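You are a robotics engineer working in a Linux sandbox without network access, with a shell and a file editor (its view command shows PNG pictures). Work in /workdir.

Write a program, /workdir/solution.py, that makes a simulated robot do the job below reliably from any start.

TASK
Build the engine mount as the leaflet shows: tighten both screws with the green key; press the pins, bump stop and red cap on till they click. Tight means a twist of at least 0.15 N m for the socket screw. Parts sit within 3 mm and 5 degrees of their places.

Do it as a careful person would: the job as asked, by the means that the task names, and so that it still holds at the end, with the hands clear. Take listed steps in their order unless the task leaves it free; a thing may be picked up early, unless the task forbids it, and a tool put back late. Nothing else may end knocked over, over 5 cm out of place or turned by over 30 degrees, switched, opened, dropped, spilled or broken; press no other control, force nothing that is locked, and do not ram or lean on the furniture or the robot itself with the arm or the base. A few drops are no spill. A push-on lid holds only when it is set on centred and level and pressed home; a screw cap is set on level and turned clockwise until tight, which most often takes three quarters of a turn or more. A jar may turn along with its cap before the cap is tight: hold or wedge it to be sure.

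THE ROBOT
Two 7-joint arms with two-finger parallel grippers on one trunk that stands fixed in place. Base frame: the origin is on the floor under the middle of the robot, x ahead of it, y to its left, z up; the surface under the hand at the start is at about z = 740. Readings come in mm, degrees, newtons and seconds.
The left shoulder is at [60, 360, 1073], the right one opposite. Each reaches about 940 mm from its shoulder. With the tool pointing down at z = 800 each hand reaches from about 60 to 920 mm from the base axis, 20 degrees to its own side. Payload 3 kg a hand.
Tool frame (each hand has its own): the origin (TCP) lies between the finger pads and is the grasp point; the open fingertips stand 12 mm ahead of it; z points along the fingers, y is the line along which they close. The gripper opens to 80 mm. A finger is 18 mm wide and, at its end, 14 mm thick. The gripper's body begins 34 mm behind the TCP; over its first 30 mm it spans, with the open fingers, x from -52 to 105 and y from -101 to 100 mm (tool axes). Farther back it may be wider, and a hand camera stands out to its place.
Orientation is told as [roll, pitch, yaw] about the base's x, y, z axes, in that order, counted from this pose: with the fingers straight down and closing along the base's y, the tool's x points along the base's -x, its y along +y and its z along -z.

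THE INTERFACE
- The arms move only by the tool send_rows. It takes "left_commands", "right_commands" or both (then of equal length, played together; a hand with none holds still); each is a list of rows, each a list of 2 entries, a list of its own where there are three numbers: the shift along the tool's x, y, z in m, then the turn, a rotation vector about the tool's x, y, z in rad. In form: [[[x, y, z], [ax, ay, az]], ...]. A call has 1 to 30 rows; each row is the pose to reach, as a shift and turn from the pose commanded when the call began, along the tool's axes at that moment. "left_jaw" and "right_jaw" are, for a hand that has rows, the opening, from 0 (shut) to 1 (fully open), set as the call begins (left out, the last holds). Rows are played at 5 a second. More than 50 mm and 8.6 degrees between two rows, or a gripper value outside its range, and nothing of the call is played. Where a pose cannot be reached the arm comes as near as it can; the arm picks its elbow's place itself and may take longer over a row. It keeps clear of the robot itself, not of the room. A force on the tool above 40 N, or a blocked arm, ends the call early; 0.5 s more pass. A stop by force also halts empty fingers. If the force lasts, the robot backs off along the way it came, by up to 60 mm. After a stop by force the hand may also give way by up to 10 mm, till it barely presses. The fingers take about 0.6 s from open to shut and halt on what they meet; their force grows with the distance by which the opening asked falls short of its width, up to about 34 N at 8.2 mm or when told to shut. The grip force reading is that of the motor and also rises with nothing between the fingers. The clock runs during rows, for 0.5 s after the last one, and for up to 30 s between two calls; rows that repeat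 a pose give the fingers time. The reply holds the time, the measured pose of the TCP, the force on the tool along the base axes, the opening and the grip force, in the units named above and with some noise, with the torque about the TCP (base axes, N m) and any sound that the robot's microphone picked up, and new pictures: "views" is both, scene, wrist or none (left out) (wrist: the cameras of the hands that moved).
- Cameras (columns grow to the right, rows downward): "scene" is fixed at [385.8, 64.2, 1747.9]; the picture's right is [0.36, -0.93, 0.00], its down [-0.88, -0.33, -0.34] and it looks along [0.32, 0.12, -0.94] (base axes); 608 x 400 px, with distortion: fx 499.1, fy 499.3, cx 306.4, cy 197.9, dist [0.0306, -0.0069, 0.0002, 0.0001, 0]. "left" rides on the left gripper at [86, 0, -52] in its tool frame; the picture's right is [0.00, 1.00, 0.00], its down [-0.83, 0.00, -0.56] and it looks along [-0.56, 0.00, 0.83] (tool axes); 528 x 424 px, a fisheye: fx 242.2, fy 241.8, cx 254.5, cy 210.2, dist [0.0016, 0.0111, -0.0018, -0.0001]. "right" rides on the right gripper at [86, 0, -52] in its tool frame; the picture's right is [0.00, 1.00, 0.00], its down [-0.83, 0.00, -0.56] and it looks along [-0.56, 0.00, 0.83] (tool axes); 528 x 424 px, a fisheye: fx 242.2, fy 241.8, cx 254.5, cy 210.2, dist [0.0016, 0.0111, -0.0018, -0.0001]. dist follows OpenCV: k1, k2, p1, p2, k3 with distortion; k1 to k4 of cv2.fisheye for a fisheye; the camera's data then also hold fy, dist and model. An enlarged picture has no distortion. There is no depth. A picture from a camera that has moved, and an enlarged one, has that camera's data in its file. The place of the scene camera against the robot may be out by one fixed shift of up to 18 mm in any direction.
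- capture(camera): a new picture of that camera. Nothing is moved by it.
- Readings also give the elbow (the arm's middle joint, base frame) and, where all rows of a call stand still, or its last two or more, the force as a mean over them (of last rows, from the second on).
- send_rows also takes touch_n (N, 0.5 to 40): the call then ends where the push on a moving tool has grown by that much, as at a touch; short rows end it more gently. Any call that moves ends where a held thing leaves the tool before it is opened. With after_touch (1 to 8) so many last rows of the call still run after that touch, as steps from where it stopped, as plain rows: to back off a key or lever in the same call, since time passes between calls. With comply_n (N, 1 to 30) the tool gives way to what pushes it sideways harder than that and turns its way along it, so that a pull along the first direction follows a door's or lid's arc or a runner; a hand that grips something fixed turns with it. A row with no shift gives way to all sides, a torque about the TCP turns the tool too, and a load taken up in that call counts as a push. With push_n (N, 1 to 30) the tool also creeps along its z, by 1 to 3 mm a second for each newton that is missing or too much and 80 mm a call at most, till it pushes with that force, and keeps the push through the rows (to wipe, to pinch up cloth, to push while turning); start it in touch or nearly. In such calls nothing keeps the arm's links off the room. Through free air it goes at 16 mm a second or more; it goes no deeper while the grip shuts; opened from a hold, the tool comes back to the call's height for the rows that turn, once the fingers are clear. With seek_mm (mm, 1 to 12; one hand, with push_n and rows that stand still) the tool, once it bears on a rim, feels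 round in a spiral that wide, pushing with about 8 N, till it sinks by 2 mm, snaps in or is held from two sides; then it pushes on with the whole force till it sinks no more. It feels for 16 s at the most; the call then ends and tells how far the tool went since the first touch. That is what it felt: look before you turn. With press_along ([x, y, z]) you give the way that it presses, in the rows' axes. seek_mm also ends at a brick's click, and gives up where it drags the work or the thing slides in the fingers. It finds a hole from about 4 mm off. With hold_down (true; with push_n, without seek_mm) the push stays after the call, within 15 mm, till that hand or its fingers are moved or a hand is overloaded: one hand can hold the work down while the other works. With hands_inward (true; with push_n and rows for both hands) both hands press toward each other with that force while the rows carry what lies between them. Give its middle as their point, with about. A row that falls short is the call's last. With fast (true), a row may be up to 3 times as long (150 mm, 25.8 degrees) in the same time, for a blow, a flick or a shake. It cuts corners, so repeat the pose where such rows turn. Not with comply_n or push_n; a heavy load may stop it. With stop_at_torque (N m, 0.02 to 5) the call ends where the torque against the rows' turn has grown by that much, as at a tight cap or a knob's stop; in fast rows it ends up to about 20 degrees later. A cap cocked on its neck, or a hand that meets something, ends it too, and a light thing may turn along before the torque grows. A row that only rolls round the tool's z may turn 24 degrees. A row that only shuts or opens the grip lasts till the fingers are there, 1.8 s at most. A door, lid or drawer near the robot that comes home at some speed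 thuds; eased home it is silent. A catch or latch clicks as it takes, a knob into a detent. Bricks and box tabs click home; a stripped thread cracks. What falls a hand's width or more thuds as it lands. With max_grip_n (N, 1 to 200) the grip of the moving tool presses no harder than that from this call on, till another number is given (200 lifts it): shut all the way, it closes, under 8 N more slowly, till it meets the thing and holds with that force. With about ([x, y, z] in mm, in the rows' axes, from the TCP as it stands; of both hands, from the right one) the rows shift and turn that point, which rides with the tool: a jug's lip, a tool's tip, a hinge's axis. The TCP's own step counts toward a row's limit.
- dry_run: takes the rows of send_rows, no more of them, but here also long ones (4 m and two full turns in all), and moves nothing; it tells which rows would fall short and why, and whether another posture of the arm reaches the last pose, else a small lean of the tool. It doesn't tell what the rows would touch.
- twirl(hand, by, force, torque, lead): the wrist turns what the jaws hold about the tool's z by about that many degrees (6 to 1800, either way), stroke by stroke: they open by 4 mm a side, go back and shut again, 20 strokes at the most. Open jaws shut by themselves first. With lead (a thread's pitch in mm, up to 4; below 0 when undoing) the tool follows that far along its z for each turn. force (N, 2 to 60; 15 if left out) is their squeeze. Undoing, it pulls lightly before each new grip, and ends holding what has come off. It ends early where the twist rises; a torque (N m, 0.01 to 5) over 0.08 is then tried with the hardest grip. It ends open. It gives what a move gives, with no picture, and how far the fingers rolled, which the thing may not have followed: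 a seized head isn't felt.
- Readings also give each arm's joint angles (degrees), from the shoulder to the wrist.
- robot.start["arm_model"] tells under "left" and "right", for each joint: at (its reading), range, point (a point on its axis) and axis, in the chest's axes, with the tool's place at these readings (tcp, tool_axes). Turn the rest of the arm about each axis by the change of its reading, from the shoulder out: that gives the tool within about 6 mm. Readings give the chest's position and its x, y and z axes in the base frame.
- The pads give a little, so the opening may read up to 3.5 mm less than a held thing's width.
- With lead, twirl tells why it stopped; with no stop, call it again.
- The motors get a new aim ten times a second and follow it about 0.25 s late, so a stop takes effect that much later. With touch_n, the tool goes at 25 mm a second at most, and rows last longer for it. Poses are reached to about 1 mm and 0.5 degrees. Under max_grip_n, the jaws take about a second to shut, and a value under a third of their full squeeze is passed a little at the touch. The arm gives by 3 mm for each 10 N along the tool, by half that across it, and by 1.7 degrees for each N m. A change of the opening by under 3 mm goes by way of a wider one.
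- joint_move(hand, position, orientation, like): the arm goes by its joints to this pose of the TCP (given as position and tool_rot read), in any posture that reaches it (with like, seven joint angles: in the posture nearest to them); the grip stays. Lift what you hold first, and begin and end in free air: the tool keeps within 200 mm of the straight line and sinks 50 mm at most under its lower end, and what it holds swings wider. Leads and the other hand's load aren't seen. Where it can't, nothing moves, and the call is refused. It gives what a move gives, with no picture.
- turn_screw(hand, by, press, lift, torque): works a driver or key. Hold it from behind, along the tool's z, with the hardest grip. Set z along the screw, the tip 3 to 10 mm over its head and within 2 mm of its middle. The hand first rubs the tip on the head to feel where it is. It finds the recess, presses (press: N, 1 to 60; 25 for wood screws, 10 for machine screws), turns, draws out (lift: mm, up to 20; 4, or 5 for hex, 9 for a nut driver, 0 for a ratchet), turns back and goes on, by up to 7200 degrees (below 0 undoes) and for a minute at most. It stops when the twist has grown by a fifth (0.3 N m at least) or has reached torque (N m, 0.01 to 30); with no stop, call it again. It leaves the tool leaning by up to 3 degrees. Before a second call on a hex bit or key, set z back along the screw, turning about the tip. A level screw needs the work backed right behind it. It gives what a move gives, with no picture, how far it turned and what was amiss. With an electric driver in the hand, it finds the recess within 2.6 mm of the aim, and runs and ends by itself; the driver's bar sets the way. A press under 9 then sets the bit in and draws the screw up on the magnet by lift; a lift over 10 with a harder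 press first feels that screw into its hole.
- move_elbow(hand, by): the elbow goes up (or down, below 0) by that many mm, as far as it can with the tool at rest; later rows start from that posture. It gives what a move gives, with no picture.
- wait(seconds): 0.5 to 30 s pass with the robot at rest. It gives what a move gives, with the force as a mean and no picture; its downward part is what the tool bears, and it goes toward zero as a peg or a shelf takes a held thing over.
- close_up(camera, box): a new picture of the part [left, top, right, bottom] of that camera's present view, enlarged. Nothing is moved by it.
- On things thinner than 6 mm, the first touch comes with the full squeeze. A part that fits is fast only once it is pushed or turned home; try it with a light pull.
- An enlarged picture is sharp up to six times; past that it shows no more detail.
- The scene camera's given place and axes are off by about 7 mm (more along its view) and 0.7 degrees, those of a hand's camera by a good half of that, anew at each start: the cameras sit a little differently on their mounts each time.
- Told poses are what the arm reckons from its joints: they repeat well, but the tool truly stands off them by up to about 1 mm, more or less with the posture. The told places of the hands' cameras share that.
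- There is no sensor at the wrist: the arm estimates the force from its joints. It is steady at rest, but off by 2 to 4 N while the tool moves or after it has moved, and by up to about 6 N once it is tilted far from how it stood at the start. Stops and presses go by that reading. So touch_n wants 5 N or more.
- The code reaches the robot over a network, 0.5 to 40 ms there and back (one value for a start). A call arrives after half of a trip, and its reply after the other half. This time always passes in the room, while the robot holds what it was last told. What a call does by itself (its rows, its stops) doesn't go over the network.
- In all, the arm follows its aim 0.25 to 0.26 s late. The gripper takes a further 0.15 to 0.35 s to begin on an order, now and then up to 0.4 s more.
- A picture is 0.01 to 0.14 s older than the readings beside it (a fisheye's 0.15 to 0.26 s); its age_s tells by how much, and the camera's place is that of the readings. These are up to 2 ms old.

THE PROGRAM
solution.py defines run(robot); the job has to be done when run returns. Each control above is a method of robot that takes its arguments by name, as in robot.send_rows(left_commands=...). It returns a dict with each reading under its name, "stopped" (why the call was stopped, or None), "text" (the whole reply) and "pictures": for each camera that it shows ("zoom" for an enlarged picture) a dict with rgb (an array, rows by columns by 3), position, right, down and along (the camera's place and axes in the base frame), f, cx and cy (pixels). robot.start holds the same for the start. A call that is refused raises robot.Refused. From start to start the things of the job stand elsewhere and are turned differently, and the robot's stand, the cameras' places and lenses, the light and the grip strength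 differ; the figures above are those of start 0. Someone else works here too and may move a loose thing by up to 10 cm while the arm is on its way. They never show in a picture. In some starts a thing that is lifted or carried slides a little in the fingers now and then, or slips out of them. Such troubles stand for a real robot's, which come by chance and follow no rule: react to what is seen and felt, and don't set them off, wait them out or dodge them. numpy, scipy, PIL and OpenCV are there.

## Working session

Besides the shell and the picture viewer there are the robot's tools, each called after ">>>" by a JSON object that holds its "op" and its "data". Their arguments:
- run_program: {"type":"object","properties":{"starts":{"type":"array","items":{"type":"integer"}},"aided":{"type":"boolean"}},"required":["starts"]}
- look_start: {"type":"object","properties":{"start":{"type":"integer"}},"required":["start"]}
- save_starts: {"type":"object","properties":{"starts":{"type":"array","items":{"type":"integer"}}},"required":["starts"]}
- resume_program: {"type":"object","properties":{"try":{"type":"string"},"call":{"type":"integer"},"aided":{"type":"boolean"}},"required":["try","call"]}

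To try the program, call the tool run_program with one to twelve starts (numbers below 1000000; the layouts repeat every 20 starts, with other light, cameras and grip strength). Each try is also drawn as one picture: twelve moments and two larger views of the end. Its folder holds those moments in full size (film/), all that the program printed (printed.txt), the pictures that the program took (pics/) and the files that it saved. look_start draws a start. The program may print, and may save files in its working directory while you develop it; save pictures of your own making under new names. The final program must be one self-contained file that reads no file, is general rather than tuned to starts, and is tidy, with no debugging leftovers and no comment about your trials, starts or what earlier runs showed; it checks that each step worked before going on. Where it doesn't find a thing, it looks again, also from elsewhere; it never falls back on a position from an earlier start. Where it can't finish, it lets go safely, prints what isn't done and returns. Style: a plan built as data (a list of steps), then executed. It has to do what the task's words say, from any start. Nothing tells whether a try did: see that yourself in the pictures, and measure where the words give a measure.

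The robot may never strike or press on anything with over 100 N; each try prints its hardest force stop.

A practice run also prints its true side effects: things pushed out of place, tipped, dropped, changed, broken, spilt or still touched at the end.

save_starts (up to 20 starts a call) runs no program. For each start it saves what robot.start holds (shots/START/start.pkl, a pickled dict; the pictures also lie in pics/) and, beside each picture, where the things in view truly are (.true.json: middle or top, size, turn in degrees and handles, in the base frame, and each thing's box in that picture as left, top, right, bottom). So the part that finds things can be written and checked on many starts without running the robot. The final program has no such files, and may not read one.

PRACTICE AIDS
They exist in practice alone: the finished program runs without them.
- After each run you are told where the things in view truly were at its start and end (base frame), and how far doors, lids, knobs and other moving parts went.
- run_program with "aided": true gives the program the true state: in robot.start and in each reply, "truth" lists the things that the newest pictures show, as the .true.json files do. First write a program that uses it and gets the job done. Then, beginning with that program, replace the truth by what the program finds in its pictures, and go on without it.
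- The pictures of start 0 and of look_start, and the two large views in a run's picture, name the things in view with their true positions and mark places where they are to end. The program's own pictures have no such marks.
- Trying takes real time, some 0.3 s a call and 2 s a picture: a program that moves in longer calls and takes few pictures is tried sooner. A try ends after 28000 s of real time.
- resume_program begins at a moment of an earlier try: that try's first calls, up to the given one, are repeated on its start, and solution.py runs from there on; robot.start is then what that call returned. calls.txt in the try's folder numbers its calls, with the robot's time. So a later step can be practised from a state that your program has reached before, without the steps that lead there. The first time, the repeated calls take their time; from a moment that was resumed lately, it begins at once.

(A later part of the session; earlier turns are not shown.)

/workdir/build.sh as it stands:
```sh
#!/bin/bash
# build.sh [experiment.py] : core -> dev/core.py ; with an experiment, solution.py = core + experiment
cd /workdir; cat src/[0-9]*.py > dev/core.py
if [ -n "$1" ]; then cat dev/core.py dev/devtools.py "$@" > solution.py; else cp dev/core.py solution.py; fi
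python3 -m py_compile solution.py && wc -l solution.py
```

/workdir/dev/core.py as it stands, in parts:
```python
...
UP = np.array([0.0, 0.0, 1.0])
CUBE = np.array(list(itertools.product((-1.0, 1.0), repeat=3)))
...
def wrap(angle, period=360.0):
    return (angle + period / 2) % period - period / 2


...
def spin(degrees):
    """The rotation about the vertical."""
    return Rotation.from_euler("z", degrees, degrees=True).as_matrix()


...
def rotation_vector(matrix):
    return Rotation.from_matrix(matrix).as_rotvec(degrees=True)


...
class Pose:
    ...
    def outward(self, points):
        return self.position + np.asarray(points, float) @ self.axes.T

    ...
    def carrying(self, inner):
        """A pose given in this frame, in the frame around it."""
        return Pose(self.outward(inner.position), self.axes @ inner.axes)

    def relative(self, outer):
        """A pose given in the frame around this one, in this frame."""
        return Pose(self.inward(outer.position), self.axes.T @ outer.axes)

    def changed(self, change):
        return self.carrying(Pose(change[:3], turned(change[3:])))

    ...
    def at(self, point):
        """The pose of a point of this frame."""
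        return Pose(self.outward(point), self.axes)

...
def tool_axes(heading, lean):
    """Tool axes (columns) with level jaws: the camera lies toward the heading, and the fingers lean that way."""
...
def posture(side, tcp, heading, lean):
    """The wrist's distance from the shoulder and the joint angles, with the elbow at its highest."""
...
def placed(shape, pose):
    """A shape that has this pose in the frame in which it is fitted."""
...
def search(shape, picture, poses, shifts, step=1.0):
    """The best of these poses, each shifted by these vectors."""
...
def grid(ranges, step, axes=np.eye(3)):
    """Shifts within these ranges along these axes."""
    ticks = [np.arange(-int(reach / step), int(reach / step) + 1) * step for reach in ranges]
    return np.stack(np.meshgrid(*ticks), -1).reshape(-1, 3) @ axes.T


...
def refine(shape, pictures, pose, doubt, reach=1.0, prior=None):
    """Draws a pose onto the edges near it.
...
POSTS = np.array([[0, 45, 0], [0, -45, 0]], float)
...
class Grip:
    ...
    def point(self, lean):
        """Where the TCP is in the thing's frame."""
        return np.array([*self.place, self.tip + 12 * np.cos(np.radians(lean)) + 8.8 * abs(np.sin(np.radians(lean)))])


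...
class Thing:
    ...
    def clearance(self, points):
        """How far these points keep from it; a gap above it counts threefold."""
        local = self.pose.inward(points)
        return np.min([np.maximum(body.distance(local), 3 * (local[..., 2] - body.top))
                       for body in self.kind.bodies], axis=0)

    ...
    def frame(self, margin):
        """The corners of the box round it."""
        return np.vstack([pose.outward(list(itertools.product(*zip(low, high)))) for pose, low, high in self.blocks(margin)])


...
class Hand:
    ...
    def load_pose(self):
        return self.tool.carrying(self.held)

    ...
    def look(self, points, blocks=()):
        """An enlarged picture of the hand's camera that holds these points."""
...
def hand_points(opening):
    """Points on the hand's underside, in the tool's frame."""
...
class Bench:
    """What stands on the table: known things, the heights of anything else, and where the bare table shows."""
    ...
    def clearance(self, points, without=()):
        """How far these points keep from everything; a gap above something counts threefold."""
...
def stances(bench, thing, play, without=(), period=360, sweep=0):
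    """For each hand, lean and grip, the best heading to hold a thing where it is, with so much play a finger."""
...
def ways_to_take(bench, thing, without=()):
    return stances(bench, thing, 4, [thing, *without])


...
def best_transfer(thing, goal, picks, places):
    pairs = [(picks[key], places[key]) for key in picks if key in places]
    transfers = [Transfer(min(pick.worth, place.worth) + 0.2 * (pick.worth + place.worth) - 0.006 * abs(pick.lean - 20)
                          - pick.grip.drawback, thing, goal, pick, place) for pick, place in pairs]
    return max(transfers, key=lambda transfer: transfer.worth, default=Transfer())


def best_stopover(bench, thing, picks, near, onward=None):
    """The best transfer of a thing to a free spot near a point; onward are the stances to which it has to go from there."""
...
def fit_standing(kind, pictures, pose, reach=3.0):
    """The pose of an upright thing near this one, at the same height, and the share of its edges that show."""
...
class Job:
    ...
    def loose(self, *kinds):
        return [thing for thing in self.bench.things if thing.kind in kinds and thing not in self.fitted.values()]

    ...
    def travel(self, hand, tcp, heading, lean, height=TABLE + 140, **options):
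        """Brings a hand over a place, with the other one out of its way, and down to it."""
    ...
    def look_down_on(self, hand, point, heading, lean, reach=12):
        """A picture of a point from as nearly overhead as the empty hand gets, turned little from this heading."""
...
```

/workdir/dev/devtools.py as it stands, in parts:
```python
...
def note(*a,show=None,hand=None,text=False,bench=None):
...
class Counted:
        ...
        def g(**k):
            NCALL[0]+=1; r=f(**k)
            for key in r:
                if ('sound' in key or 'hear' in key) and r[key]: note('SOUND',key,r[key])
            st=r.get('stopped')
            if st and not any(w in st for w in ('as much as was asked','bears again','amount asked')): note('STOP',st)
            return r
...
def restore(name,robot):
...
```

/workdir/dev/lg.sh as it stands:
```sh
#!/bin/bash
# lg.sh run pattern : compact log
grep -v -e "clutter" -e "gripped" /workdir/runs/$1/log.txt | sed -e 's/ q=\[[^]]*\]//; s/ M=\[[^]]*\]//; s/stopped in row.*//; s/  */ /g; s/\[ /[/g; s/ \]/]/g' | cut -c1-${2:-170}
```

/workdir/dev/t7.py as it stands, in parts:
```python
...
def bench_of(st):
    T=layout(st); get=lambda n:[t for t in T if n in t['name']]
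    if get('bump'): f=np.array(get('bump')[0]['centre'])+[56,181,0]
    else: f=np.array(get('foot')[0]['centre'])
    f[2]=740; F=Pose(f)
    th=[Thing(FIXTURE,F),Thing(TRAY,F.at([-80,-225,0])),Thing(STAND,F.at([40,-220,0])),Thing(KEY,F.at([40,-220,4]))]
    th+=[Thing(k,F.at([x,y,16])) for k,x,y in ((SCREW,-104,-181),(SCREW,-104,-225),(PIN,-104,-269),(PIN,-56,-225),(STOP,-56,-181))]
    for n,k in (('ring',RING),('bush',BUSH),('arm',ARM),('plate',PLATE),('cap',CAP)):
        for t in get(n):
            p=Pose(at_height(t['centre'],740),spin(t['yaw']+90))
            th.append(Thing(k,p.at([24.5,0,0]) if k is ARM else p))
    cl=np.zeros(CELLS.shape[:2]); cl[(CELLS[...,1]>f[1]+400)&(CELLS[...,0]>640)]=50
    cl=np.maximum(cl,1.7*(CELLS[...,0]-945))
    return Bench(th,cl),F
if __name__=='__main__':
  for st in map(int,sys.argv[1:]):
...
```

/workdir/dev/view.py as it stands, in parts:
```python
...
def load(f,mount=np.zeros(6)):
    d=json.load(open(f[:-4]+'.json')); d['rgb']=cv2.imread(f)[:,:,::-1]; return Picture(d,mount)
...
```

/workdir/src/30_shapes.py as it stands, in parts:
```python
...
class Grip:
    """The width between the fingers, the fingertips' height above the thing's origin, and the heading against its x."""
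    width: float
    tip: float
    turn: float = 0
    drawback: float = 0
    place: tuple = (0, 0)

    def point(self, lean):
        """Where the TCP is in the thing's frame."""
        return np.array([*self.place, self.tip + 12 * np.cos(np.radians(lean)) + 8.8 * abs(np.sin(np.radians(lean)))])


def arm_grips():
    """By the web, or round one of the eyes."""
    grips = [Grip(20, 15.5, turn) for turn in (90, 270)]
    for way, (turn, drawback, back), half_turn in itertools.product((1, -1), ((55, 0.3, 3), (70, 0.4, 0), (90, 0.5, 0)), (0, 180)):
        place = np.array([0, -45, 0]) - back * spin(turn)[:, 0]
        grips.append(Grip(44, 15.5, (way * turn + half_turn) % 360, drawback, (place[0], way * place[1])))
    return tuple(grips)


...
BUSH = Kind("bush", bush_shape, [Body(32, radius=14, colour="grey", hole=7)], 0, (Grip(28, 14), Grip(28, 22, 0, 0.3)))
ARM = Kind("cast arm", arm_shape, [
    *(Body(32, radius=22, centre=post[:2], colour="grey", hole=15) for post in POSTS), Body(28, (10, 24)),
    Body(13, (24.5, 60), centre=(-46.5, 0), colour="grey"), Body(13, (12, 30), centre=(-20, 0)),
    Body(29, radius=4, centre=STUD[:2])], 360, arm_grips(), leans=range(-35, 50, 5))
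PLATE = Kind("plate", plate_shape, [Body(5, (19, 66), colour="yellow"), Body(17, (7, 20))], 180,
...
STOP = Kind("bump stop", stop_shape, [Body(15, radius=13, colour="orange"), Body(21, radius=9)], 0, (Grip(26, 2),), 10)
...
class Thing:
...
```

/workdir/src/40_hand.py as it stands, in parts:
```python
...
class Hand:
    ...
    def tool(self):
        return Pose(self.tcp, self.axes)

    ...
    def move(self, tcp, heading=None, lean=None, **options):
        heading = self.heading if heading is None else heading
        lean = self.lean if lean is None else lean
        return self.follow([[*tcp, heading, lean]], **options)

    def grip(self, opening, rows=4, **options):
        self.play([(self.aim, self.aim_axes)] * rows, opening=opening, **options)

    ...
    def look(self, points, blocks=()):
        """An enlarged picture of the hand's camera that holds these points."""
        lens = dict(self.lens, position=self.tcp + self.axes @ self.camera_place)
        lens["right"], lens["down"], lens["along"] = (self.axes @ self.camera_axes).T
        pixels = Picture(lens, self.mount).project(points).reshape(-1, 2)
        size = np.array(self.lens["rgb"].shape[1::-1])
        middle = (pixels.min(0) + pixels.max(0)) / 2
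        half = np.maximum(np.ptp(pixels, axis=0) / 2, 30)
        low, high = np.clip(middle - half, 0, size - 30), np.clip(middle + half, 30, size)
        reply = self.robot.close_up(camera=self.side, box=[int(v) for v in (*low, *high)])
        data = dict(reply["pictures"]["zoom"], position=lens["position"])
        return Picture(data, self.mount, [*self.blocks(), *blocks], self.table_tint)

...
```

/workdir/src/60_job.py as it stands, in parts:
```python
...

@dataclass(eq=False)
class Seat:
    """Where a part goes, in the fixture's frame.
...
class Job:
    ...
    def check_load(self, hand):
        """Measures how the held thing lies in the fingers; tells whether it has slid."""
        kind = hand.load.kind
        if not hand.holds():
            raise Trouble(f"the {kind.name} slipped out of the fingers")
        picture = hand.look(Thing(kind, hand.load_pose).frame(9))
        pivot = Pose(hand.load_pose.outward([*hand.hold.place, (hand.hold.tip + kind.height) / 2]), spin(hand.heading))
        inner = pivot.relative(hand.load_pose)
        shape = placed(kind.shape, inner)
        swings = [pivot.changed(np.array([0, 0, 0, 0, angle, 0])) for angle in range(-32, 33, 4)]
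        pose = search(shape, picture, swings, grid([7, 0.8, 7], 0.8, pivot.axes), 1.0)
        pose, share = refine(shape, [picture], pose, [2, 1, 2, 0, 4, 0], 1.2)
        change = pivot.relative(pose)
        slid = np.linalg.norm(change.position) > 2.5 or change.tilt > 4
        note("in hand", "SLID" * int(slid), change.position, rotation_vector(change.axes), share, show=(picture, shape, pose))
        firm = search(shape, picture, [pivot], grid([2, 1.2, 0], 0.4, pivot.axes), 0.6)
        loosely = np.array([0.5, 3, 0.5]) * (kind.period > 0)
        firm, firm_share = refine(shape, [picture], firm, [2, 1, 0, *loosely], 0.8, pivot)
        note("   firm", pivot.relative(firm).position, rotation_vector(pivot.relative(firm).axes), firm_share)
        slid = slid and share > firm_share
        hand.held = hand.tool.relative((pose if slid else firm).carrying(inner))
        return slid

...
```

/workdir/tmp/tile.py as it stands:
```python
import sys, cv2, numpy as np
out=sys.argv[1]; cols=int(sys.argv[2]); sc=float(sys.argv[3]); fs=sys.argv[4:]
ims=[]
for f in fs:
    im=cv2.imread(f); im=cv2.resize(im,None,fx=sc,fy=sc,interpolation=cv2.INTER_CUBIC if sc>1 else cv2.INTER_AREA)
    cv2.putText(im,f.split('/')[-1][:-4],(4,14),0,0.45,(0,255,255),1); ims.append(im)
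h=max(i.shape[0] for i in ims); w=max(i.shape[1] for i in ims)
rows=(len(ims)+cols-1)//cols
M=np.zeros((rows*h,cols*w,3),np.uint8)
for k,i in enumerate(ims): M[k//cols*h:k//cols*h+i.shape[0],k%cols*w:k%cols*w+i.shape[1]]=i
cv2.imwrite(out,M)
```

View /workdir/tmp/a.png

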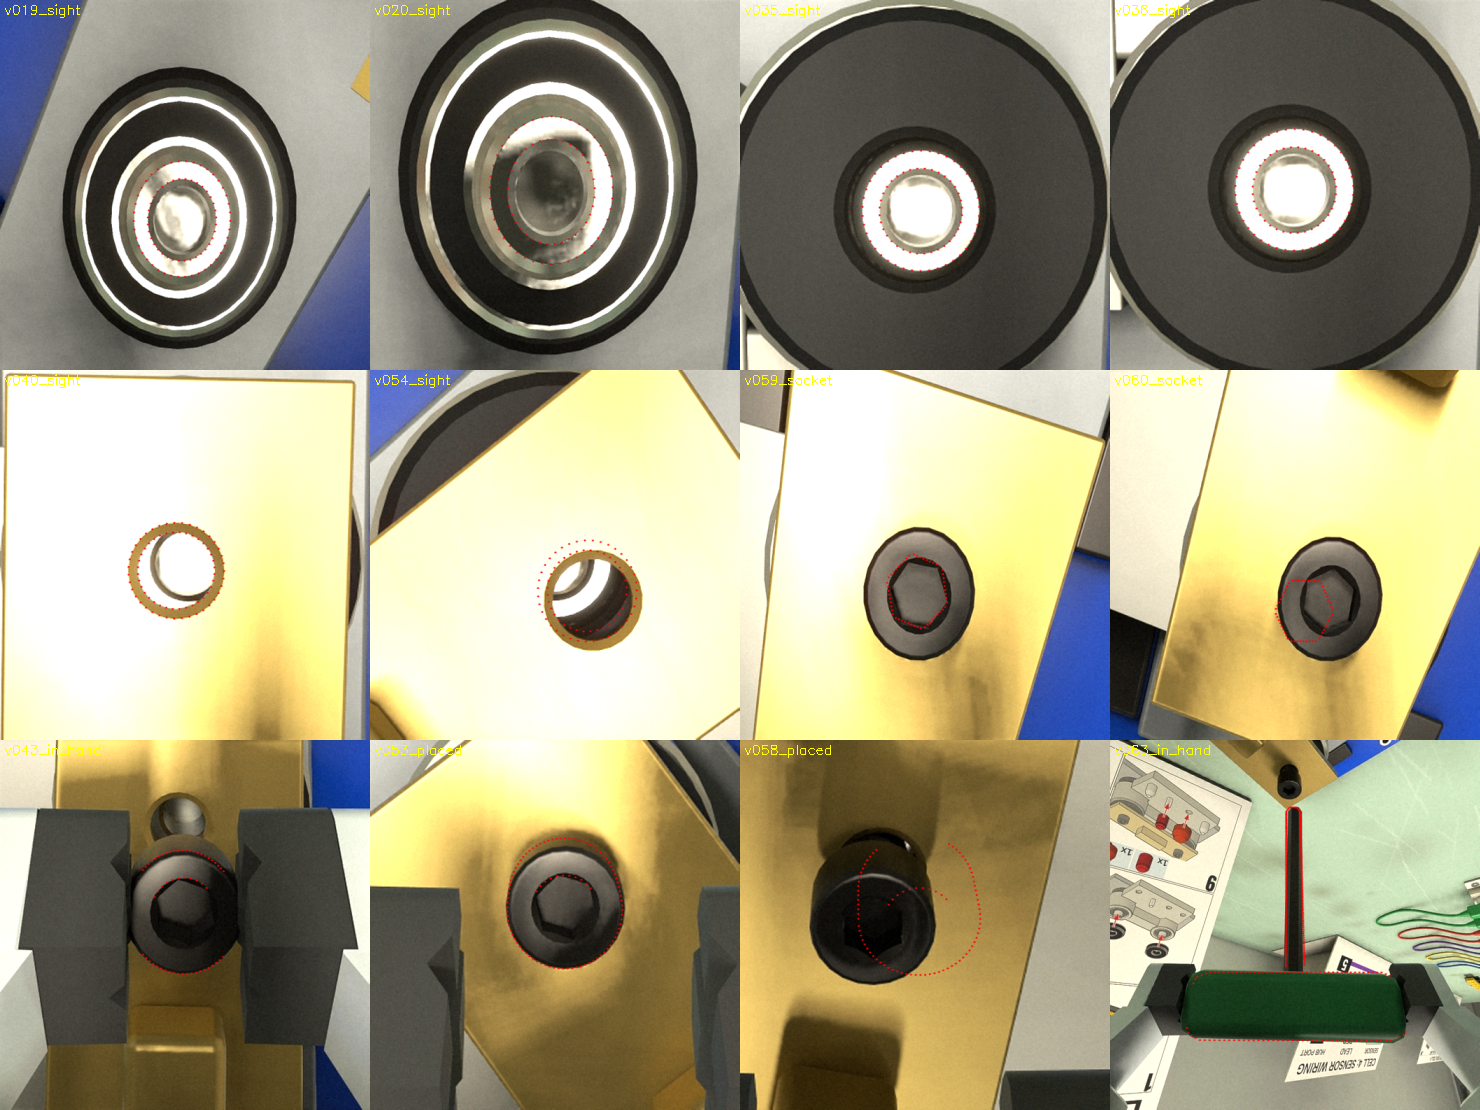

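```bash
cd /workdir && cat > dev/e15.py <<'EOF'
def run(robot):
    job=restore('/workdir/runs/025_start2/state6.pkl',Counted(robot))
    h=job.hands['right']
    for c,t in ((270,0),(90,20),(310,20),(180,0),(380,20),(130,10),(230,20)):
        out=[]
        for post in POSTS:
            mark=job.fixture.pose.at(post+72*UP)
            p=job.look_down_on(h,mark.position,c,t)
            r=[]
            for k in range(2):
                pose=search(post_shape,p,[mark],grid([4,4,0],.4),.5); pose,s=refine(post_shape,[p],pose,[3,3,0,0,0,0],.8)
                r.append(pose.position[:2]-mark.position[:2])
                if k==0: a=h.tcp; h.reply=robot.wait(seconds=1); d=h.tcp-a; p=h.look(mark.position+12*CUBE)
            out.append(f'c{h.heading:.0f} t{h.lean:.0f} {r[0]} {r[1]} d{np.linalg.norm(d):.1f}')
        note(*out)
EOF
./build.sh dev/e15.py; grep "STEP 6" runs/025_start2/log.txt; dev/lg.sh 025_start9 200 | awk '/STEP 6/{f=1} f' | head -24; dev/lg.sh 025_start2 | tail -22 | head -18
```

```text
1726 solution.py
[145] == STEP 6 fit the cast arm t 313.40
[183] == STEP 6 fit the cast arm t 392.40
[183] choose cast arm 0.91 <r c240 t-5 w44 tip15.5 turn235 0.99> <r c235 t-5 w44 tip15.5 turn235 0.97>
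[186] sight [816.71 -14.91 812.] [-1. 0.09 -0.] 0.99 #24
[188] sight [817.33 -105.41 812.] [-0.45 -0.41 -0.] 0.90 #25
[191] pick cast arm <r c240 t-5 w44 tip15.5 turn235 0.99> [646.23 -52.93 740.] [-0.28 0.23 0.] 0.62 #26
[198] in hand SLID [0.79 0.07 0.47] [0. -12.38 0.] 0.31 #27
[198] firm [-2.05 -0.91 0.] [-0.06 -0.03 0.08] 0.13
[202] in hand SLID [4.56 -0.48 0.96] [0. -20.21 0.] 0.26 #28
[202] firm [2.18 0.62 0.] [0.1 0.13 0.17] 0.29
[204] lowered True [0.2 0.13 33.28] | p=[816.9 -105.8 829.5] F=[1.1 3.1 -1.] w=43.1 
[205] felt | p=[814.4 -110.5 816.7] F=[2.1 1.4 -0.3] w=42.9 the right tool went since the : [-2.2, -4.5, -12.5] 
[206] lowered True [-1.49 -4.32 20.96] | p=[814.7 -110.3 817.1] F=[0.8 2.4 -2.2] w=43.2 
[207] felt | p=[812.7 -111.6 815.7] F=[5.9 4.6 -4.3] w=43.1 the right tool went since the : [-2.0, -1.5, -1.4] 
[208] lowered True [-3.19 -5.81 19.61] | p=[812.5 -111.8 815.7] F=[4.4 3. -3.2] w=43.2 
[209] felt | p=[815.2 -111. 814.1] F=[2.3 0.2 0.4] w=43.6 the right tool went since the : [2.4, 0.9, -1.5] 
[210] lowered True [0.44 -2.93 11.71] | p=[815.4 -108.9 807.8] F=[3.6 5.5 -2.2] w=43.5 
[211] felt | p=[817.1 -107.4 796.9] F=[0.8 3.7 -1.7] w=43.5 the right tool went since the : [1.6, 1.7, -10.5] 
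[211] TROUBLE the cast arm doesn't go down
[215] in hand SLID [-2.29 -1.15 1.32] [-0. 4.13 -0.] 0.20 #29
[215] firm [-1.83 -0.88 0.] [-0.07 -0.22 0.] 0.21
[217] lowered False [0.29 -0.02 0.84] | p=[650. -100.6 767.1] F=[-0.2 1.6 -1.2] w=43.5 
[234] found cast arm 0.87[645.07 -51.66] 0.09[654.54 425.15]
[234] found plate 0.69[622.05 -206.26]
[234] found ring 0.75[667.46 214.01] 0.70[798.5 236.7] 0.07[529.96 623.31]
[503] stroke 11 False [818.53 -204.46 819.62] 120.00 [-0.25 -0.05 0.26]
[505] lowered True [0.64 2.44 3.1] | p=[816.9 -207.1 907.8] F=[0.6 -3. -0.1] w=69.8 
[506] stroke 12 False [818.47 -204.51 819.43] 120.00 [-0.24 -0.11 0.16]
[508] lowered False [0.8 2.7 2.9] | p=[817.3 -207.3 907.4] F=[-1. -2.6 4.9] w=69.8 
[509] stroke 13 False [818.59 -204.61 819.24] 120.00 [-0.07 -0.06 0.17]
[511] lowered False [0.36 2.46 2.88] | p=[816.8 -207. 907.2] F=[-0.4 -0.4 3.4] w=69.8 
[512] stroke 14 False [818.14 -204.44 818.74] 120.00 [-0.18 0.03 0.1]
[514] lowered True [0.68 2.4 3.18] | p=[817. -207. 907.] F=[0.7 -1.4 -0.2] w=69.8 
[515] stroke 15 False [818.16 -204.48 818.44] 120.00 [-0.21 0. 0.05]
[517] lowered False [0.65 2.36 3.] | p=[816.7 -207.6 906.5] F=[1.4 0.2 3.3] w=69.8 
[518] stroke 16 False [818.2 -205.07 818.13] 120.00 [-0.12 -0.13 0.17]
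[520] lowered False [1.02 2.84 3.09] | p=[817.2 -206.5 906.3] F=[-0.2 -1. 4.] w=69.8 
[521] stroke 17 True [819.15 -203.39 818.43] 211.70 [0.2 -0.01 0.21]
[522] tight -0.87 | p=[818.9 -204.7 906.5] F=[1.9 -1.4 0.1] w=69.8 
[524] == STEP 14 put the key back t 1218.00
[524] TROUBLE the key can't be set there as it lies in the fingers
[524] TROUBLE the key can't be set there as it lies in the fingers
[524] TROUBLE the key can't be set there as it lies in the fingers
```

>>> {"op": "resume_program", "data": {"try": "025_start2", "call": 145}}

```text
start 2: the program ran to its end; ended at 409 s after 64 calls; force stops 0; side effects: none; picture: runs/026_start2/film.png
truly, at the start (base frame, mm): rubber ring middle [733.0, -119.0, 745.0], turned -80.0 degrees; rubber ring middle [729.0, 18.0, 745.0], turned 64.0 degrees; rubber ring middle [635.0, 195.0, 745.0], turned 79.0 degrees; rubber ring middle [662.0, 120.0, 745.0], turned -23.0 degrees; mount bush middle [767.0, 94.0, 756.0], turned -23.0 degrees; mount bush middle [821.0, 84.0, 756.0], turned -60.0 degrees; cast mount arm middle [624.0, -91.0, 756.0], turned 177.0 degrees; ribbed top plate middle [684.0, -268.0, 748.0], turned -176.0 degrees; socket screw middle [714.0, -341.0, 754.0], turned -90.0 degrees; socket screw middle [714.0, -385.0, 754.0], turned -90.0 degrees; locating pin middle [714.0, -429.0, 761.0], turned -90.0 degrees; locating pin middle [762.0, -385.0, 761.0], turned -90.0 degrees; orange bump stop middle [762.0, -341.0, 761.0], turned -90.0 degrees; red thread cap middle [809.0, -550.0, 750.0], turned -139.0 degrees; green plug middle [770.0, 283.0, 763.0], turned 90.0 degrees; green plug middle [770.0, 337.0, 763.0], turned 90.0 degrees
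truly, at the end (base frame, mm): rubber ring middle [817.0, -115.0, 765.0], turned 90.0 degrees; rubber ring middle [818.0, -205.0, 765.0], turned -116.0 degrees; rubber ring middle [635.0, 195.0, 745.0], turned 79.0 degrees; rubber ring middle [662.0, 120.0, 745.0], turned -23.0 degrees; mount bush middle [818.0, -115.0, 786.0], turned -93.0 degrees; mount bush middle [818.0, -205.0, 786.0], turned 0.0 degrees; cast mount arm middle [624.0, -91.0, 756.0], turned 177.0 degrees; ribbed top plate middle [684.0, -268.0, 748.0], turned -176.0 degrees; socket screw middle [714.0, -341.0, 754.0], turned -90.0 degrees; socket screw middle [714.0, -385.0, 754.0], turned -90.0 degrees; locating pin middle [714.0, -429.0, 761.0], turned -90.0 degrees; locating pin middle [762.0, -385.0, 761.0], turned -90.0 degrees; orange bump stop middle [762.0, -341.0, 761.0], turned -90.0 degrees; red thread cap middle [809.0, -550.0, 750.0], turned -139.0 degrees; mount foot middle [818.0, -160.0, 782.0], turned -90.0 degrees; green t-handle key middle [858.0, -380.0, 792.0], turned -90.0 degrees
```

```bash
cd /workdir && cat runs/026_start2/log.txt; cd runs/025_start9; python3 ../../tmp/tile.py ../../tmp/a.png 3 0.9 v026* v027* v028*
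```

```text
[153] c300 t0 [-0.66  0.78] [-0.31  0.07] d0.5 c270 t0 [ 0.49 -0.58] [ 0.09 -0.02] d0.5
[160] c90 t20 [ 0.07 -0.6 ] [ 0.07 -0.59] d0.0 c90 t20 [ 0.3  -0.33] [ 0.42 -0.54] d0.1
[167] c310 t20 [-0.6   0.39] [-0.3  -0.19] d0.1 c310 t20 [-0.24 -1.94] [-0.   -0.15] d0.5
[174] c90 t0 [-0.12 -1.32] [ 0.05 -0.73] d0.1 c105 t0 [ 0.88 -1.75] [ 0.28 -0.57] d0.5
[181] c380 t20 [ 0.02 -0.19] [-0.06 -0.35] d0.2 c380 t20 [ 0.22 -1.52] [ 0.2  -0.49] d0.5
[188] c100 t10 [ 0.92 -0.6 ] [ 0.16 -0.58] d0.7 c100 t10 [ 0.5  -0.03] [ 0.45 -0.5 ] d0.3
[195] c305 t20 [0.44 0.47] [-0.23 -0.3 ] d0.3 c275 t10 [ 1.09 -1.6 ] [-0.21 -0.15] d0.2
```

View /workdir/tmp/a.png

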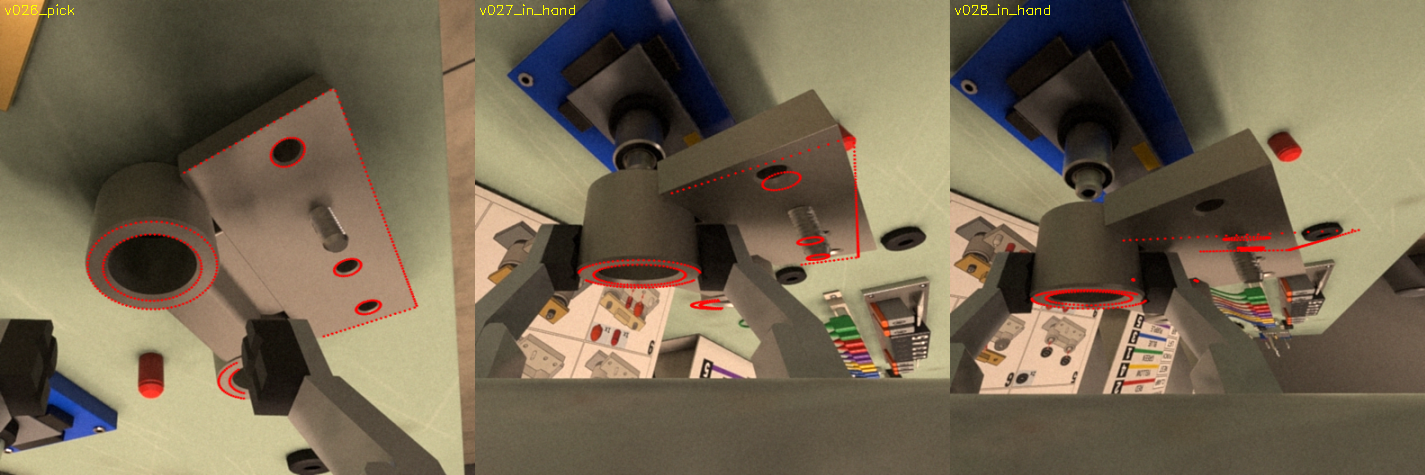

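```bash
cd /workdir
python3 - <<'EOF'
p='src/30_shapes.py'; s=open(p).read()
a=s.index('def arm_grips'); b=s.index('@dataclass(eq=False)\nclass Kind')
s=s[:a]+s[b:]
s=s.replace("360, arm_grips(), leans=range(-35, 50, 5))","360, (Grip(20, 15.5, 90), Grip(20, 15.5, 270)), leans=range(-35, 50, 5))")
s=s.replace("    place: tuple = (0, 0)\n\n    def point","\n    def point").replace("np.array([*self.place, self.tip + 12 * np.cos(np.radians(lean)) + 8.8 * abs(np.sin(np.radians(lean)))])","(self.tip + 12 * np.cos(np.radians(lean)) + 8.8 * abs(np.sin(np.radians(lean)))) * UP")
open(p,'w').write(s)
p='src/60_job.py'; s=open(p).read()
s=s.replace("hand.load_pose.outward([*hand.hold.place, (hand.hold.tip + kind.height) / 2])","hand.load_pose.outward((hand.hold.tip + kind.height) / 2 * UP)")
open(p,'w').write(s)
p='dev/t7.py'; s=open(p).read()
s=s[:s.index("if __name__")].replace("    return Bench(th,cl),F","    return Bench(th,cl,cl<=0),F")+'''def fm(s): return f"{s.side[0]}c{s.heading:.0f}t{s.lean}/{s.worth:.2f}" if s else '-'
if __name__=='__main__':
  for st in map(int,sys.argv[1:]):
    b,F=bench_of(st); t=[t for t in b.things if t.kind is ARM][0]
    b.things=[x for x in b.things if x.kind is not BUSH]
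    goal=F.at(30*UP); t0=time.time()
    pl=stances(b,Thing(ARM,goal),2.5); pk=ways_to_take(b,t); d=best_transfer(t,goal,pk,pl)
    out=f"{st} foot{F.position[:2]} arm{t.pose.position[:2].round()} bestplace {fm(max(pl.values(),key=lambda s:s.worth,default=None))} bestpick {fm(max(pk.values(),key=lambda s:s.worth,default=None))} direct {d.worth:.2f} {fm(d.pick)} {fm(d.place)}"
    if d.worth<.4 and pl:
        s=best_stopover(b,t,pk,goal.position-[130,0,0],pl); out+=f" STOP {s.worth:.2f} {s.goal and s.goal.position[:2]} {fm(s.pick)} {fm(s.place)}"
    print(out,round(time.time()-t0))
'''
open(p,'w').write(s)
EOF
./build.sh; cd dev; python3 t7.py $(seq 0 19)
```

```text
1615 solution.py
0 foot[818.  40.] arm[621. -12.] bestplace lc90t-35/0.41 bestpick lc98t-5/1.00 direct 0.50 lc98t35/1.00 lc270t35/0.33 0
1 foot[ 818. -160.] arm[ 684. -130.] bestplace rc270t-35/1.00 bestpick lc90t-35/1.00 direct 1.39 rc90t20/1.00 rc90t20/0.99 0
2 foot[ 818. -160.] arm[ 623. -115.] bestplace rc270t-35/1.00 bestpick lc-3t-10/1.00 direct 1.25 rc177t0/1.00 rc270t0/0.98 0
3 foot[818. -60.] arm[659. -84.] bestplace rc270t-35/0.71 bestpick lc151t-10/1.00 direct 0.86 rc331t30/0.99 rc90t30/0.61 0
4 foot[ 818. -160.] arm[596. -98.] bestplace rc270t-35/1.00 bestpick lc97t-5/1.00 direct 1.39 rc277t20/1.00 rc90t20/0.99 0
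5 foot[ 818. -110.] arm[645. -72.] bestplace rc270t-35/0.99 bestpick lc57t-35/1.00 direct 1.38 rc237t20/1.00 rc90t20/0.98 0
6 foot[818. -10.] arm[614. 141.] bestplace - bestpick lc79t-35/1.00 direct -1.00 - - 0
7 foot[ 818. -110.] arm[694. -68.] bestplace rc270t-35/0.99 bestpick rc264t-35/1.00 direct 1.37 rc84t20/0.98 rc90t20/0.98 0
8 foot[ 818. -110.] arm[ 653. -124.] bestplace rc270t-35/0.99 bestpick lc78t-35/1.00 direct 1.37 rc78t20/0.98 rc90t20/0.98 0
9 foot[818. -60.] arm[646. -54.] bestplace rc270t-35/0.71 bestpick lc95t-10/1.00 direct 0.87 rc95t30/1.00 rc90t30/0.61 0
10 foot[ 818. -110.] arm[599. -41.] bestplace rc270t-35/0.99 bestpick lc25t-35/1.00 direct 1.38 rc205t20/1.00 rc90t20/0.98 0
11 foot[818. -10.] arm[635.  23.] bestplace - bestpick lc68t-35/1.00 direct -1.00 - - 0
12 foot[818. -10.] arm[670.  -9.] bestplace - bestpick lc2t-15/1.00 direct -1.00 - - 0
13 foot[ 818. -110.] arm[ 653. -105.] bestplace rc270t-35/0.99 bestpick lc41t-15/1.00 direct 0.85 rc221t-10/0.93 rc270t-10/0.70 0
14 foot[868. -60.] arm[ 698. -120.] bestplace - bestpick lc162t-15/1.00 direct -1.00 - - 0
15 foot[818. -10.] arm[689. -35.] bestplace - bestpick lc53t-15/1.00 direct -1.00 - - 0
16 foot[ 818. -110.] arm[634. -92.] bestplace rc270t-35/0.99 bestpick lc-10t-10/1.00 direct 1.38 rc170t20/1.00 rc90t20/0.98 0
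17 foot[ 818. -110.] arm[684. -80.] bestplace rc270t-35/0.99 bestpick lc90t-35/1.00 direct 1.38 rc90t20/0.99 rc90t20/0.98 0
18 foot[818. -10.] arm[683.  57.] bestplace - bestpick lc93t-35/1.00 direct -1.00 - - 0
19 foot[818.  40.] arm[674.  94.] bestplace lc90t-35/0.41 bestpick lc-3t-15/1.00 direct 0.39 lc-3t35/0.41 lc270t35/0.33 STOP 0.42 [614.  54.] lc177t20/1.00 lc177t20/1.00 0
```

```bash
cd /workdir/dev && cat > t11.py <<'EOF'
from t7 import *
for st in (3,6,0,14):
    b,F=bench_of(st); b.things=[x for x in b.things if x.kind is not BUSH]
    th=Thing(ARM,F.at(30*UP))
    side='left' if st==0 else 'right'
    for c,ts in ((90,(30,40,50,60)),(270,(-30,-40,-50,-60))):
        if side=='left': c=360-c
        out=[]
        for t in ts:
            tcp=th.pose.outward(ARM.grips[0].point(t))
            sp,q=posture(side,tcp+np.array([0,42,80])[:,None]*UP,c,t)
            P=tcp+hand_points(25)@tool_axes(c,t).T
            out.append(f"t{t} span{sp.round()} q5-7{q[0,4:].round()} own{th.clearance(P).min():.0f} room{b.clearance(P).min():.0f}")
        print(st,side,c,' | '.join(out))
EOF
python3 t11.py; grep -h -A3 "pick cast" ../runs/025_start2/log.txt ../runs/025_start9/log.txt | cut -c1-200 | head -3; grep -n -i "arm" ../shots/6/pics/000_scene.true.json | head -3; python3 -c "
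import json;j=json.load(open('/workdir/shots/6/pics/000_scene.true.json'));j=j['things'] if isinstance(j,dict) else j
print([t for t in j if 'arm' in t['name']])"
```

```text
3 right 90 t30 span[705. 701. 698.] q5-7[35. 56. 88.] own2 room7 | t40 span[703. 698. 694.] q5-7[48. 57. 78.] own0 room2 | t50 span[704. 697. 693.] q5-7[59. 60. 71.] own-10 room-3 | t60 span[706. 699. 694.] q5-7[69. 65. 64.] own-17 room-3
3 right 270 t-30 span[705. 701. 698.] q5-7[ 35.  56. -92.] own2 room27 | t-40 span[703. 698. 694.] q5-7[  48.   57. -102.] own2 room7 | t-50 span[704. 697. 693.] q5-7[  59.   60. -109.] own2 room-3 | t-60 span[706. 699. 694.] q5-7[  69.   65. -116.] own-11 room-18
6 right 90 t30 span[719. 714. 712.] q5-7[33. 61. 95.] own2 room7 | t40 span[715. 709. 706.] q5-7[46. 58. 85.] own0 room2 | t50 span[714. 708. 703.] q5-7[58. 60. 76.] own-10 room-3 | t60 span[715. 708. 703.] q5-7[69. 64. 70.] own-17 room-3
6 right 270 t-30 span[719. 714. 712.] q5-7[ 33.  61. -85.] own2 room27 | t-40 span[715. 709. 706.] q5-7[ 46.  58. -95.] own2 room7 | t-50 span[714. 708. 703.] q5-7[  58.   60. -104.] own2 room-3 | t-60 span[715. 708. 703.] q5-7[  69.   64. -110.] own-11 room-18
0 left 270 t30 span[710. 706. 703.] q5-7[34. 57. 90.] own2 room7 | t40 span[708. 702. 699.] q5-7[47. 57. 81.] own0 room2 | t50 span[707. 701. 697.] q5-7[59. 60. 73.] own-10 room-3 | t60 span[710. 702. 697.] q5-7[69. 64. 66.] own-17 room-3
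0 left 90 t-30 span[710. 706. 703.] q5-7[ 34.  57. -90.] own2 room27 | t-40 span[708. 702. 699.] q5-7[ 47.  57. -99.] own2 room7 | t-50 span[707. 701. 697.] q5-7[  59.   60. -107.] own2 room-3 | t-60 span[710. 702. 697.] q5-7[  69.   64. -114.] own-11 room-18
14 right 90 t30 span[752. 747. 745.] q5-7[32. 66. 93.] own2 room7 | t40 span[748. 743. 740.] q5-7[43. 66. 86.] own0 room2 | t50 span[748. 741. 737.] q5-7[54. 67. 80.] own-10 room-3 | t60 span[751. 743. 737.] q5-7[65. 70. 74.] own-17 room-3
14 right 270 t-30 span[752. 747. 745.] q5-7[ 32.  66. -87.] own2 room27 | t-40 span[748. 743. 740.] q5-7[ 43.  66. -94.] own2 room7 | t-50 span[748. 741. 737.] q5-7[  54.   67. -100.] own2 room-3 | t-60 span[751. 743. 737.] q5-7[  65.   70. -106.] own-11 room-18
[154] pick cast arm <r c177 t0 w20 tip15.5 turn270 1.00> [ 622.49 -115.63  740.  ] [-0.29  0.64 -0.  ] 0.62 #21
[157] gripped | p=[ 622.6 -115.9  767.8] F=[ 0.1  0.3 -1.3] M=[-0.06  0.1  -0.05] w=22.0 q=[ 10  40  13 111 -16  31  38] 
[161] in hand  [-0.67  0.22 -0.77] [-0.   -0.15 -0.  ] 0.50 #22
1:{"time_s": 0.0, "things": [{"name": "rubber ring", "centre": [738.0, 28.0, 745.0], "size": [40.0, 40.0, 10.0], "yaw": 162.0, "tilt": 0, "foot_top_z": [740.0, 750.0], "box": [282, 157, 302, 177]}, {"name": "rubber ring", "centre": [839.0, 149.0, 745.0], "size": [40.0, 40.0, 10.0], "yaw": 172.0, "tilt": 0, "foot_top_z": [740.0, 750.0], "box": [229, 104, 248, 123]}, {"name": "rubber ring", "centre": [805.0, 314.0, 745.0], "size": [40.0, 40.0, 10.0], "yaw": -115.0, "tilt": 0, "foot_top_z": [740.0, 750.0], "box": [146, 111, 166, 132]}, {"name": "rubber ring", "centre": [640.0, 378.0, 745.0], "size": [40.0, 40.0, 10.0], "yaw": -10.0, "tilt": 0, "foot_top_z": [740.0, 750.0], "box": [104, 187, 118, 191]}, {"name": "mount bush", "centre":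 [731.0, -80.0, 756.0], "size": [28.0, 28.0, 32.0], "yaw": 144.0, "tilt": 0, "foot_top_z": [740.0, 772.0], "box": [338, 166, 354, 184]}, {"name": "mount bush", "centre": [750.0, 145.0, 756.0], "size": [28.0, 28.0, 32.0], "yaw": -154.0, "tilt": 0, "foot_top_z": [740.0, 772.0], "box": [226, 145, 243, 163]}, {"name": "cast mount arm", "centre": [638.0, 136.0, 756.0], "size": [134.0, 93.0, 32.0], "yaw": 79.0, "tilt": 0, "foot_top_z": [740.0, 772.0], "box": [192, 179, 269, 240]}, {"name": "ribbed top plate", "centre": [620.0, -223.0, 748.0], "size": [132.0, 38.0, 17.0], "yaw": 176.0, "tilt": 0, "foot_top_z": [740.0, 757.0], "box": [399, 204, 428, 274]}, {"name": "socket screw", "centre": [714.0, -191.0, 754.0], "size": [13.0, 13.0, 20.0], "yaw": -90.0, "tilt": 0, "foot_top_z": [744.0, 764.0], "box": [398, 185, 405, 192]}, {"name": "socket screw", "centre": [714.0, -235.0, 754.0], "size": [13.0, 13.0, 20.0], "yaw": -90.0, "tilt": 0, "foot_top_z": [744.0, 764.0], "box": [421, 186, 428, 194]}, {"name": "locating pin", "centre": [714.0, -279.0, 761.0], "size": [13.0, 13.0, 29.0], "yaw": -90.0, "tilt": 0, "foot_top_z": [746.0, 775.0], "box": [443, 189, 451, 196]}, {"name": "locating pin", "centre": [762.0, -235.0, 761.0], "size": [13.0, 13.0, 29.0], "yaw": -90.0, "tilt": 0, "foot_top_z": [746.0, 775.0], "box": [422, 163, 430, 171]}, {"name": "orange bump stop", "centre": [762.0, -191.0, 761.0], "size": [26.0, 26.0, 31.0], "yaw": -90.0, "tilt": 0, "foot_top_z": [746.0, 777.0], "box": [396, 157, 411, 172]}, {"name": "red thread cap", "centre": [860.0, -311.0, 750.0], "size": [15.0, 15.0, 21.0], "yaw": 16.0, "tilt": 0, "foot_top_z": [740.0, 761.0], "box": [460, 120, 470, 130]}, {"name": "green t-handle key", "centre": [858.0, -230.0, 792.0], "size": [70.0, 18.0, 96.0], "yaw": -90.0,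 "tilt": 0, "foot_top_z": [744.0, 840.0], "box": [415, 100, 454, 121]}, {"name": "green plug", "centre": [770.0, 433.0, 763.0], "size": [15.0, 30.0, 40.0], "yaw": 90.0, "tilt": 0, "foot_top_z": [743.0, 783.0], "box": [82, 113, 95, 137]}]}
[{'name': 'cast mount arm', 'centre': [638.0, 136.0, 756.0], 'size': [134.0, 93.0, 32.0], 'yaw': 79.0, 'tilt': 0, 'foot_top_z': [740.0, 772.0], 'box': [192, 179, 269, 240]}]
```

```bash
cd /workdir && dev/lg.sh 025_start9 | grep -e "in hand" -e found | head -30 | cut -c1-130; python3 - <<'EOF'
p='src/40_hand.py'; s=open(p).read()
s=s.replace('''        """An enlarged picture of the hand's camera that holds these points."""
''','''        """An enlarged picture of the hand's camera that holds these points, once the arm has settled."""
        self.reply = self.robot.wait(seconds=0.8)
''')
open(p,'w').write(s)
EOF
cat > dev/e16.py <<'EOF'
def run(robot):
    job=restore('/workdir/runs/025_start2/state6.pkl',Counted(robot))
    h=job.hands['right']; arm=job.loose(ARM)[0]
    for turn,lean,back,tip in ((55,25,3,15.5),(45,25,5,15.5),(55,0,0,20),(90,25,0,15.5)):
        c=arm.pose.yaw+turn; c=c+360*(c<100)
        place=np.array([0,-45,0])-back*spin(turn)[:,0]; g=Grip(44,tip)
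        tcp=arm.pose.outward(place+g.point(lean))-tool_axes(c,lean)@h.finger_offset
        job.travel(h,tcp+40*UP,c,lean,opening=50)
        p=h.look(arm.frame(7)); pose,s=fit_standing(ARM,[p],arm.pose,5); c+=wrap(pose.yaw-arm.pose.yaw); arm.pose=pose
        tcp=arm.pose.outward(place+g.point(lean))-tool_axes(c,lean)@h.finger_offset
        h.move(tcp+30*UP,c); h.move(tcp,step=5,touch_n=10); h.grip(0,5); note('gripped',turn,lean,c,s,hand=h)
        held=h.tool.relative(pose); cur=None
        for k in range(5):
            if k==1: h.move(h.aim+40*UP,step=5)
            if k==2: h.reply=robot.wait(seconds=8)
            if k==3: h.move(h.aim+[60,0,40]); h.move(h.aim-[60,0,40])
            if k==4: h.reply=robot.wait(seconds=8)
            P=h.tool.carrying(held); pic=h.look(Thing(ARM,P).frame(9))
            pivot=Pose(P.outward([0,-45,(tip+32)/2]),spin(c)); sh=placed(arm_shape,pivot.relative(P))
            q=search(sh,pic,[pivot.changed(np.array([0,0,0,0,a,0])) for a in range(-36,37,2)],grid([2.4,.8,2.4],.8,pivot.axes),1.0)
            q,s=refine(sh,[pic],q,[2,1,2,1,4,1],1.2); ch=pivot.relative(q)
            note('sag',k,ch.position,rotation_vector(ch.axes),s,show=(pic,sh,q),hand=h)
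        h.move(tcp,step=4); h.grip(52); h.move(h.aim+45*UP)
EOF
./build.sh dev/e16.py
```

```text
[45] found fixture 0.67[817.75 -60.]
[45] found tray 0.79[737.53 -284.26] 0.52[679.74 427.52]
[45] found key 0.43[857.21 -279.69]
[45] found cast arm 0.91[646.31 -53.7] 0.11[649.82 608.46]
[45] found plate 0.61[622.03 -206.38]
[45] found ring 0.79[667.76 213.92] 0.78[721.72 -61.9] 0.78[616.92 127.87] 0.74[798.76 236.48] 0.02[955.21 -693.15]
[45] found bush 0.31[808.39 -251.04] 0.26[863.94 137.99] 0.10[775.81 658.41]
[45] found cap 0.87[707.05 0.38] 0.31[772.74 553.32]
[62] in hand [-0.41 0.18 -0.44] [0. -1.64 -0.] 0.59 #4
[82] in hand [-0.48 0.31 -0.39] [0. -2.04 -0.] 0.75 #8
[108] found cast arm 0.88[646.5 -53.36] 0.11[649.33 608.26]
[108] found plate 0.62[621.7 -206.12]
[108] found ring 0.76[667.54 213.48] 0.70[798.18 236.26] 0.08[529.81 623.61]
[108] found bush 0.30[808.44 -250.66] 0.10[755.18 568.76] 0.09[776.76 662.8]
[108] found cap 0.89[707.23 0.76] 0.27[771.19 553.07]
[124] in hand [0.04 0.25 -0.51] [0. -0.29 -0.] 0.80 #15
[144] found cast arm 0.83[646.51 -53.17] 0.09[651.69 605.94]
[144] found plate 0.61[621.46 -205.28]
[144] found ring 0.67[798.7 236.61] 0.65[667.6 213.99] 0.08[530.14 623.52]
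[144] found bush 0.25[908.93 200.8] 0.12[776.19 607.98]
[144] found cap 0.88[707.14 0.76] 0.19[773.91 553.07]
[160] in hand [0.25 0.03 -0.72] [0. -0.33 0.] 0.81 #19
[178] in hand [0.52 0.18 -0.05] [0. -0.09 0.] 0.82 #22
[198] in hand SLID [0.79 0.07 0.47] [0. -12.38 0.] 0.31 #27
[202] in hand SLID [4.56 -0.48 0.96] [0. -20.21 0.] 0.26 #28
[215] in hand SLID [-2.29 -1.15 1.32] [-0. 4.13 -0.] 0.20 #29
[234] found cast arm 0.87[645.07 -51.66] 0.09[654.54 425.15]
[234] found plate 0.69[622.05 -206.26]
[234] found ring 0.75[667.46 214.01] 0.70[798.5 236.7] 0.07[529.96 623.31]
[234] found cap 0.89[707.24 0.61] 0.22[774.17 553.05]
1725 solution.py
```

>>> {"op": "resume_program", "data": {"try": "025_start2", "call": 145}}

```text
start 2: the program ran to its end; ended at 517 s after 105 calls; force stops 0; side effects: none; picture: runs/027_start2/film.png
truly, at the start (base frame, mm): rubber ring middle [733.0, -119.0, 745.0], turned -80.0 degrees; rubber ring middle [729.0, 18.0, 745.0], turned 64.0 degrees; rubber ring middle [635.0, 195.0, 745.0], turned 79.0 degrees; rubber ring middle [662.0, 120.0, 745.0], turned -23.0 degrees; mount bush middle [767.0, 94.0, 756.0], turned -23.0 degrees; mount bush middle [821.0, 84.0, 756.0], turned -60.0 degrees; cast mount arm middle [624.0, -91.0, 756.0], turned 177.0 degrees; ribbed top plate middle [684.0, -268.0, 748.0], turned -176.0 degrees; socket screw middle [714.0, -341.0, 754.0], turned -90.0 degrees; socket screw middle [714.0, -385.0, 754.0], turned -90.0 degrees; locating pin middle [714.0, -429.0, 761.0], turned -90.0 degrees; locating pin middle [762.0, -385.0, 761.0], turned -90.0 degrees; orange bump stop middle [762.0, -341.0, 761.0], turned -90.0 degrees; red thread cap middle [809.0, -550.0, 750.0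], turned -139.0 degrees; green plug middle [770.0, 283.0, 763.0], turned 90.0 degrees; green plug middle [770.0, 337.0, 763.0], turned 90.0 degrees
truly, at the end (base frame, mm): rubber ring middle [817.0, -115.0, 765.0], turned 90.0 degrees; rubber ring middle [818.0, -205.0, 765.0], turned -116.0 degrees; rubber ring middle [635.0, 195.0, 745.0], turned 79.0 degrees; rubber ring middle [662.0, 120.0, 745.0], turned -23.0 degrees; mount bush middle [818.0, -115.0, 786.0], turned -93.0 degrees; mount bush middle [818.0, -205.0, 786.0], turned 0.0 degrees; cast mount arm middle [613.0, -76.0, 756.0], turned -160.0 degrees; ribbed top plate middle [684.0, -268.0, 748.0], turned -176.0 degrees; socket screw middle [714.0, -341.0, 754.0], turned -90.0 degrees; socket screw middle [714.0, -385.0, 754.0], turned -90.0 degrees; locating pin middle [714.0, -429.0, 761.0], turned -90.0 degrees; locating pin middle [762.0, -385.0, 761.0], turned -90.0 degrees; orange bump stop middle [762.0, -341.0, 761.0], turned -90.0 degrees; red thread cap middle [809.0, -550.0, 750.0], turned -139.0 degrees; mount foot middle [818.0, -160.0, 782.0], turned -90.0 degrees; green t-handle key middle [858.0, -380.0, 792.0], turned -90.0 degrees
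```

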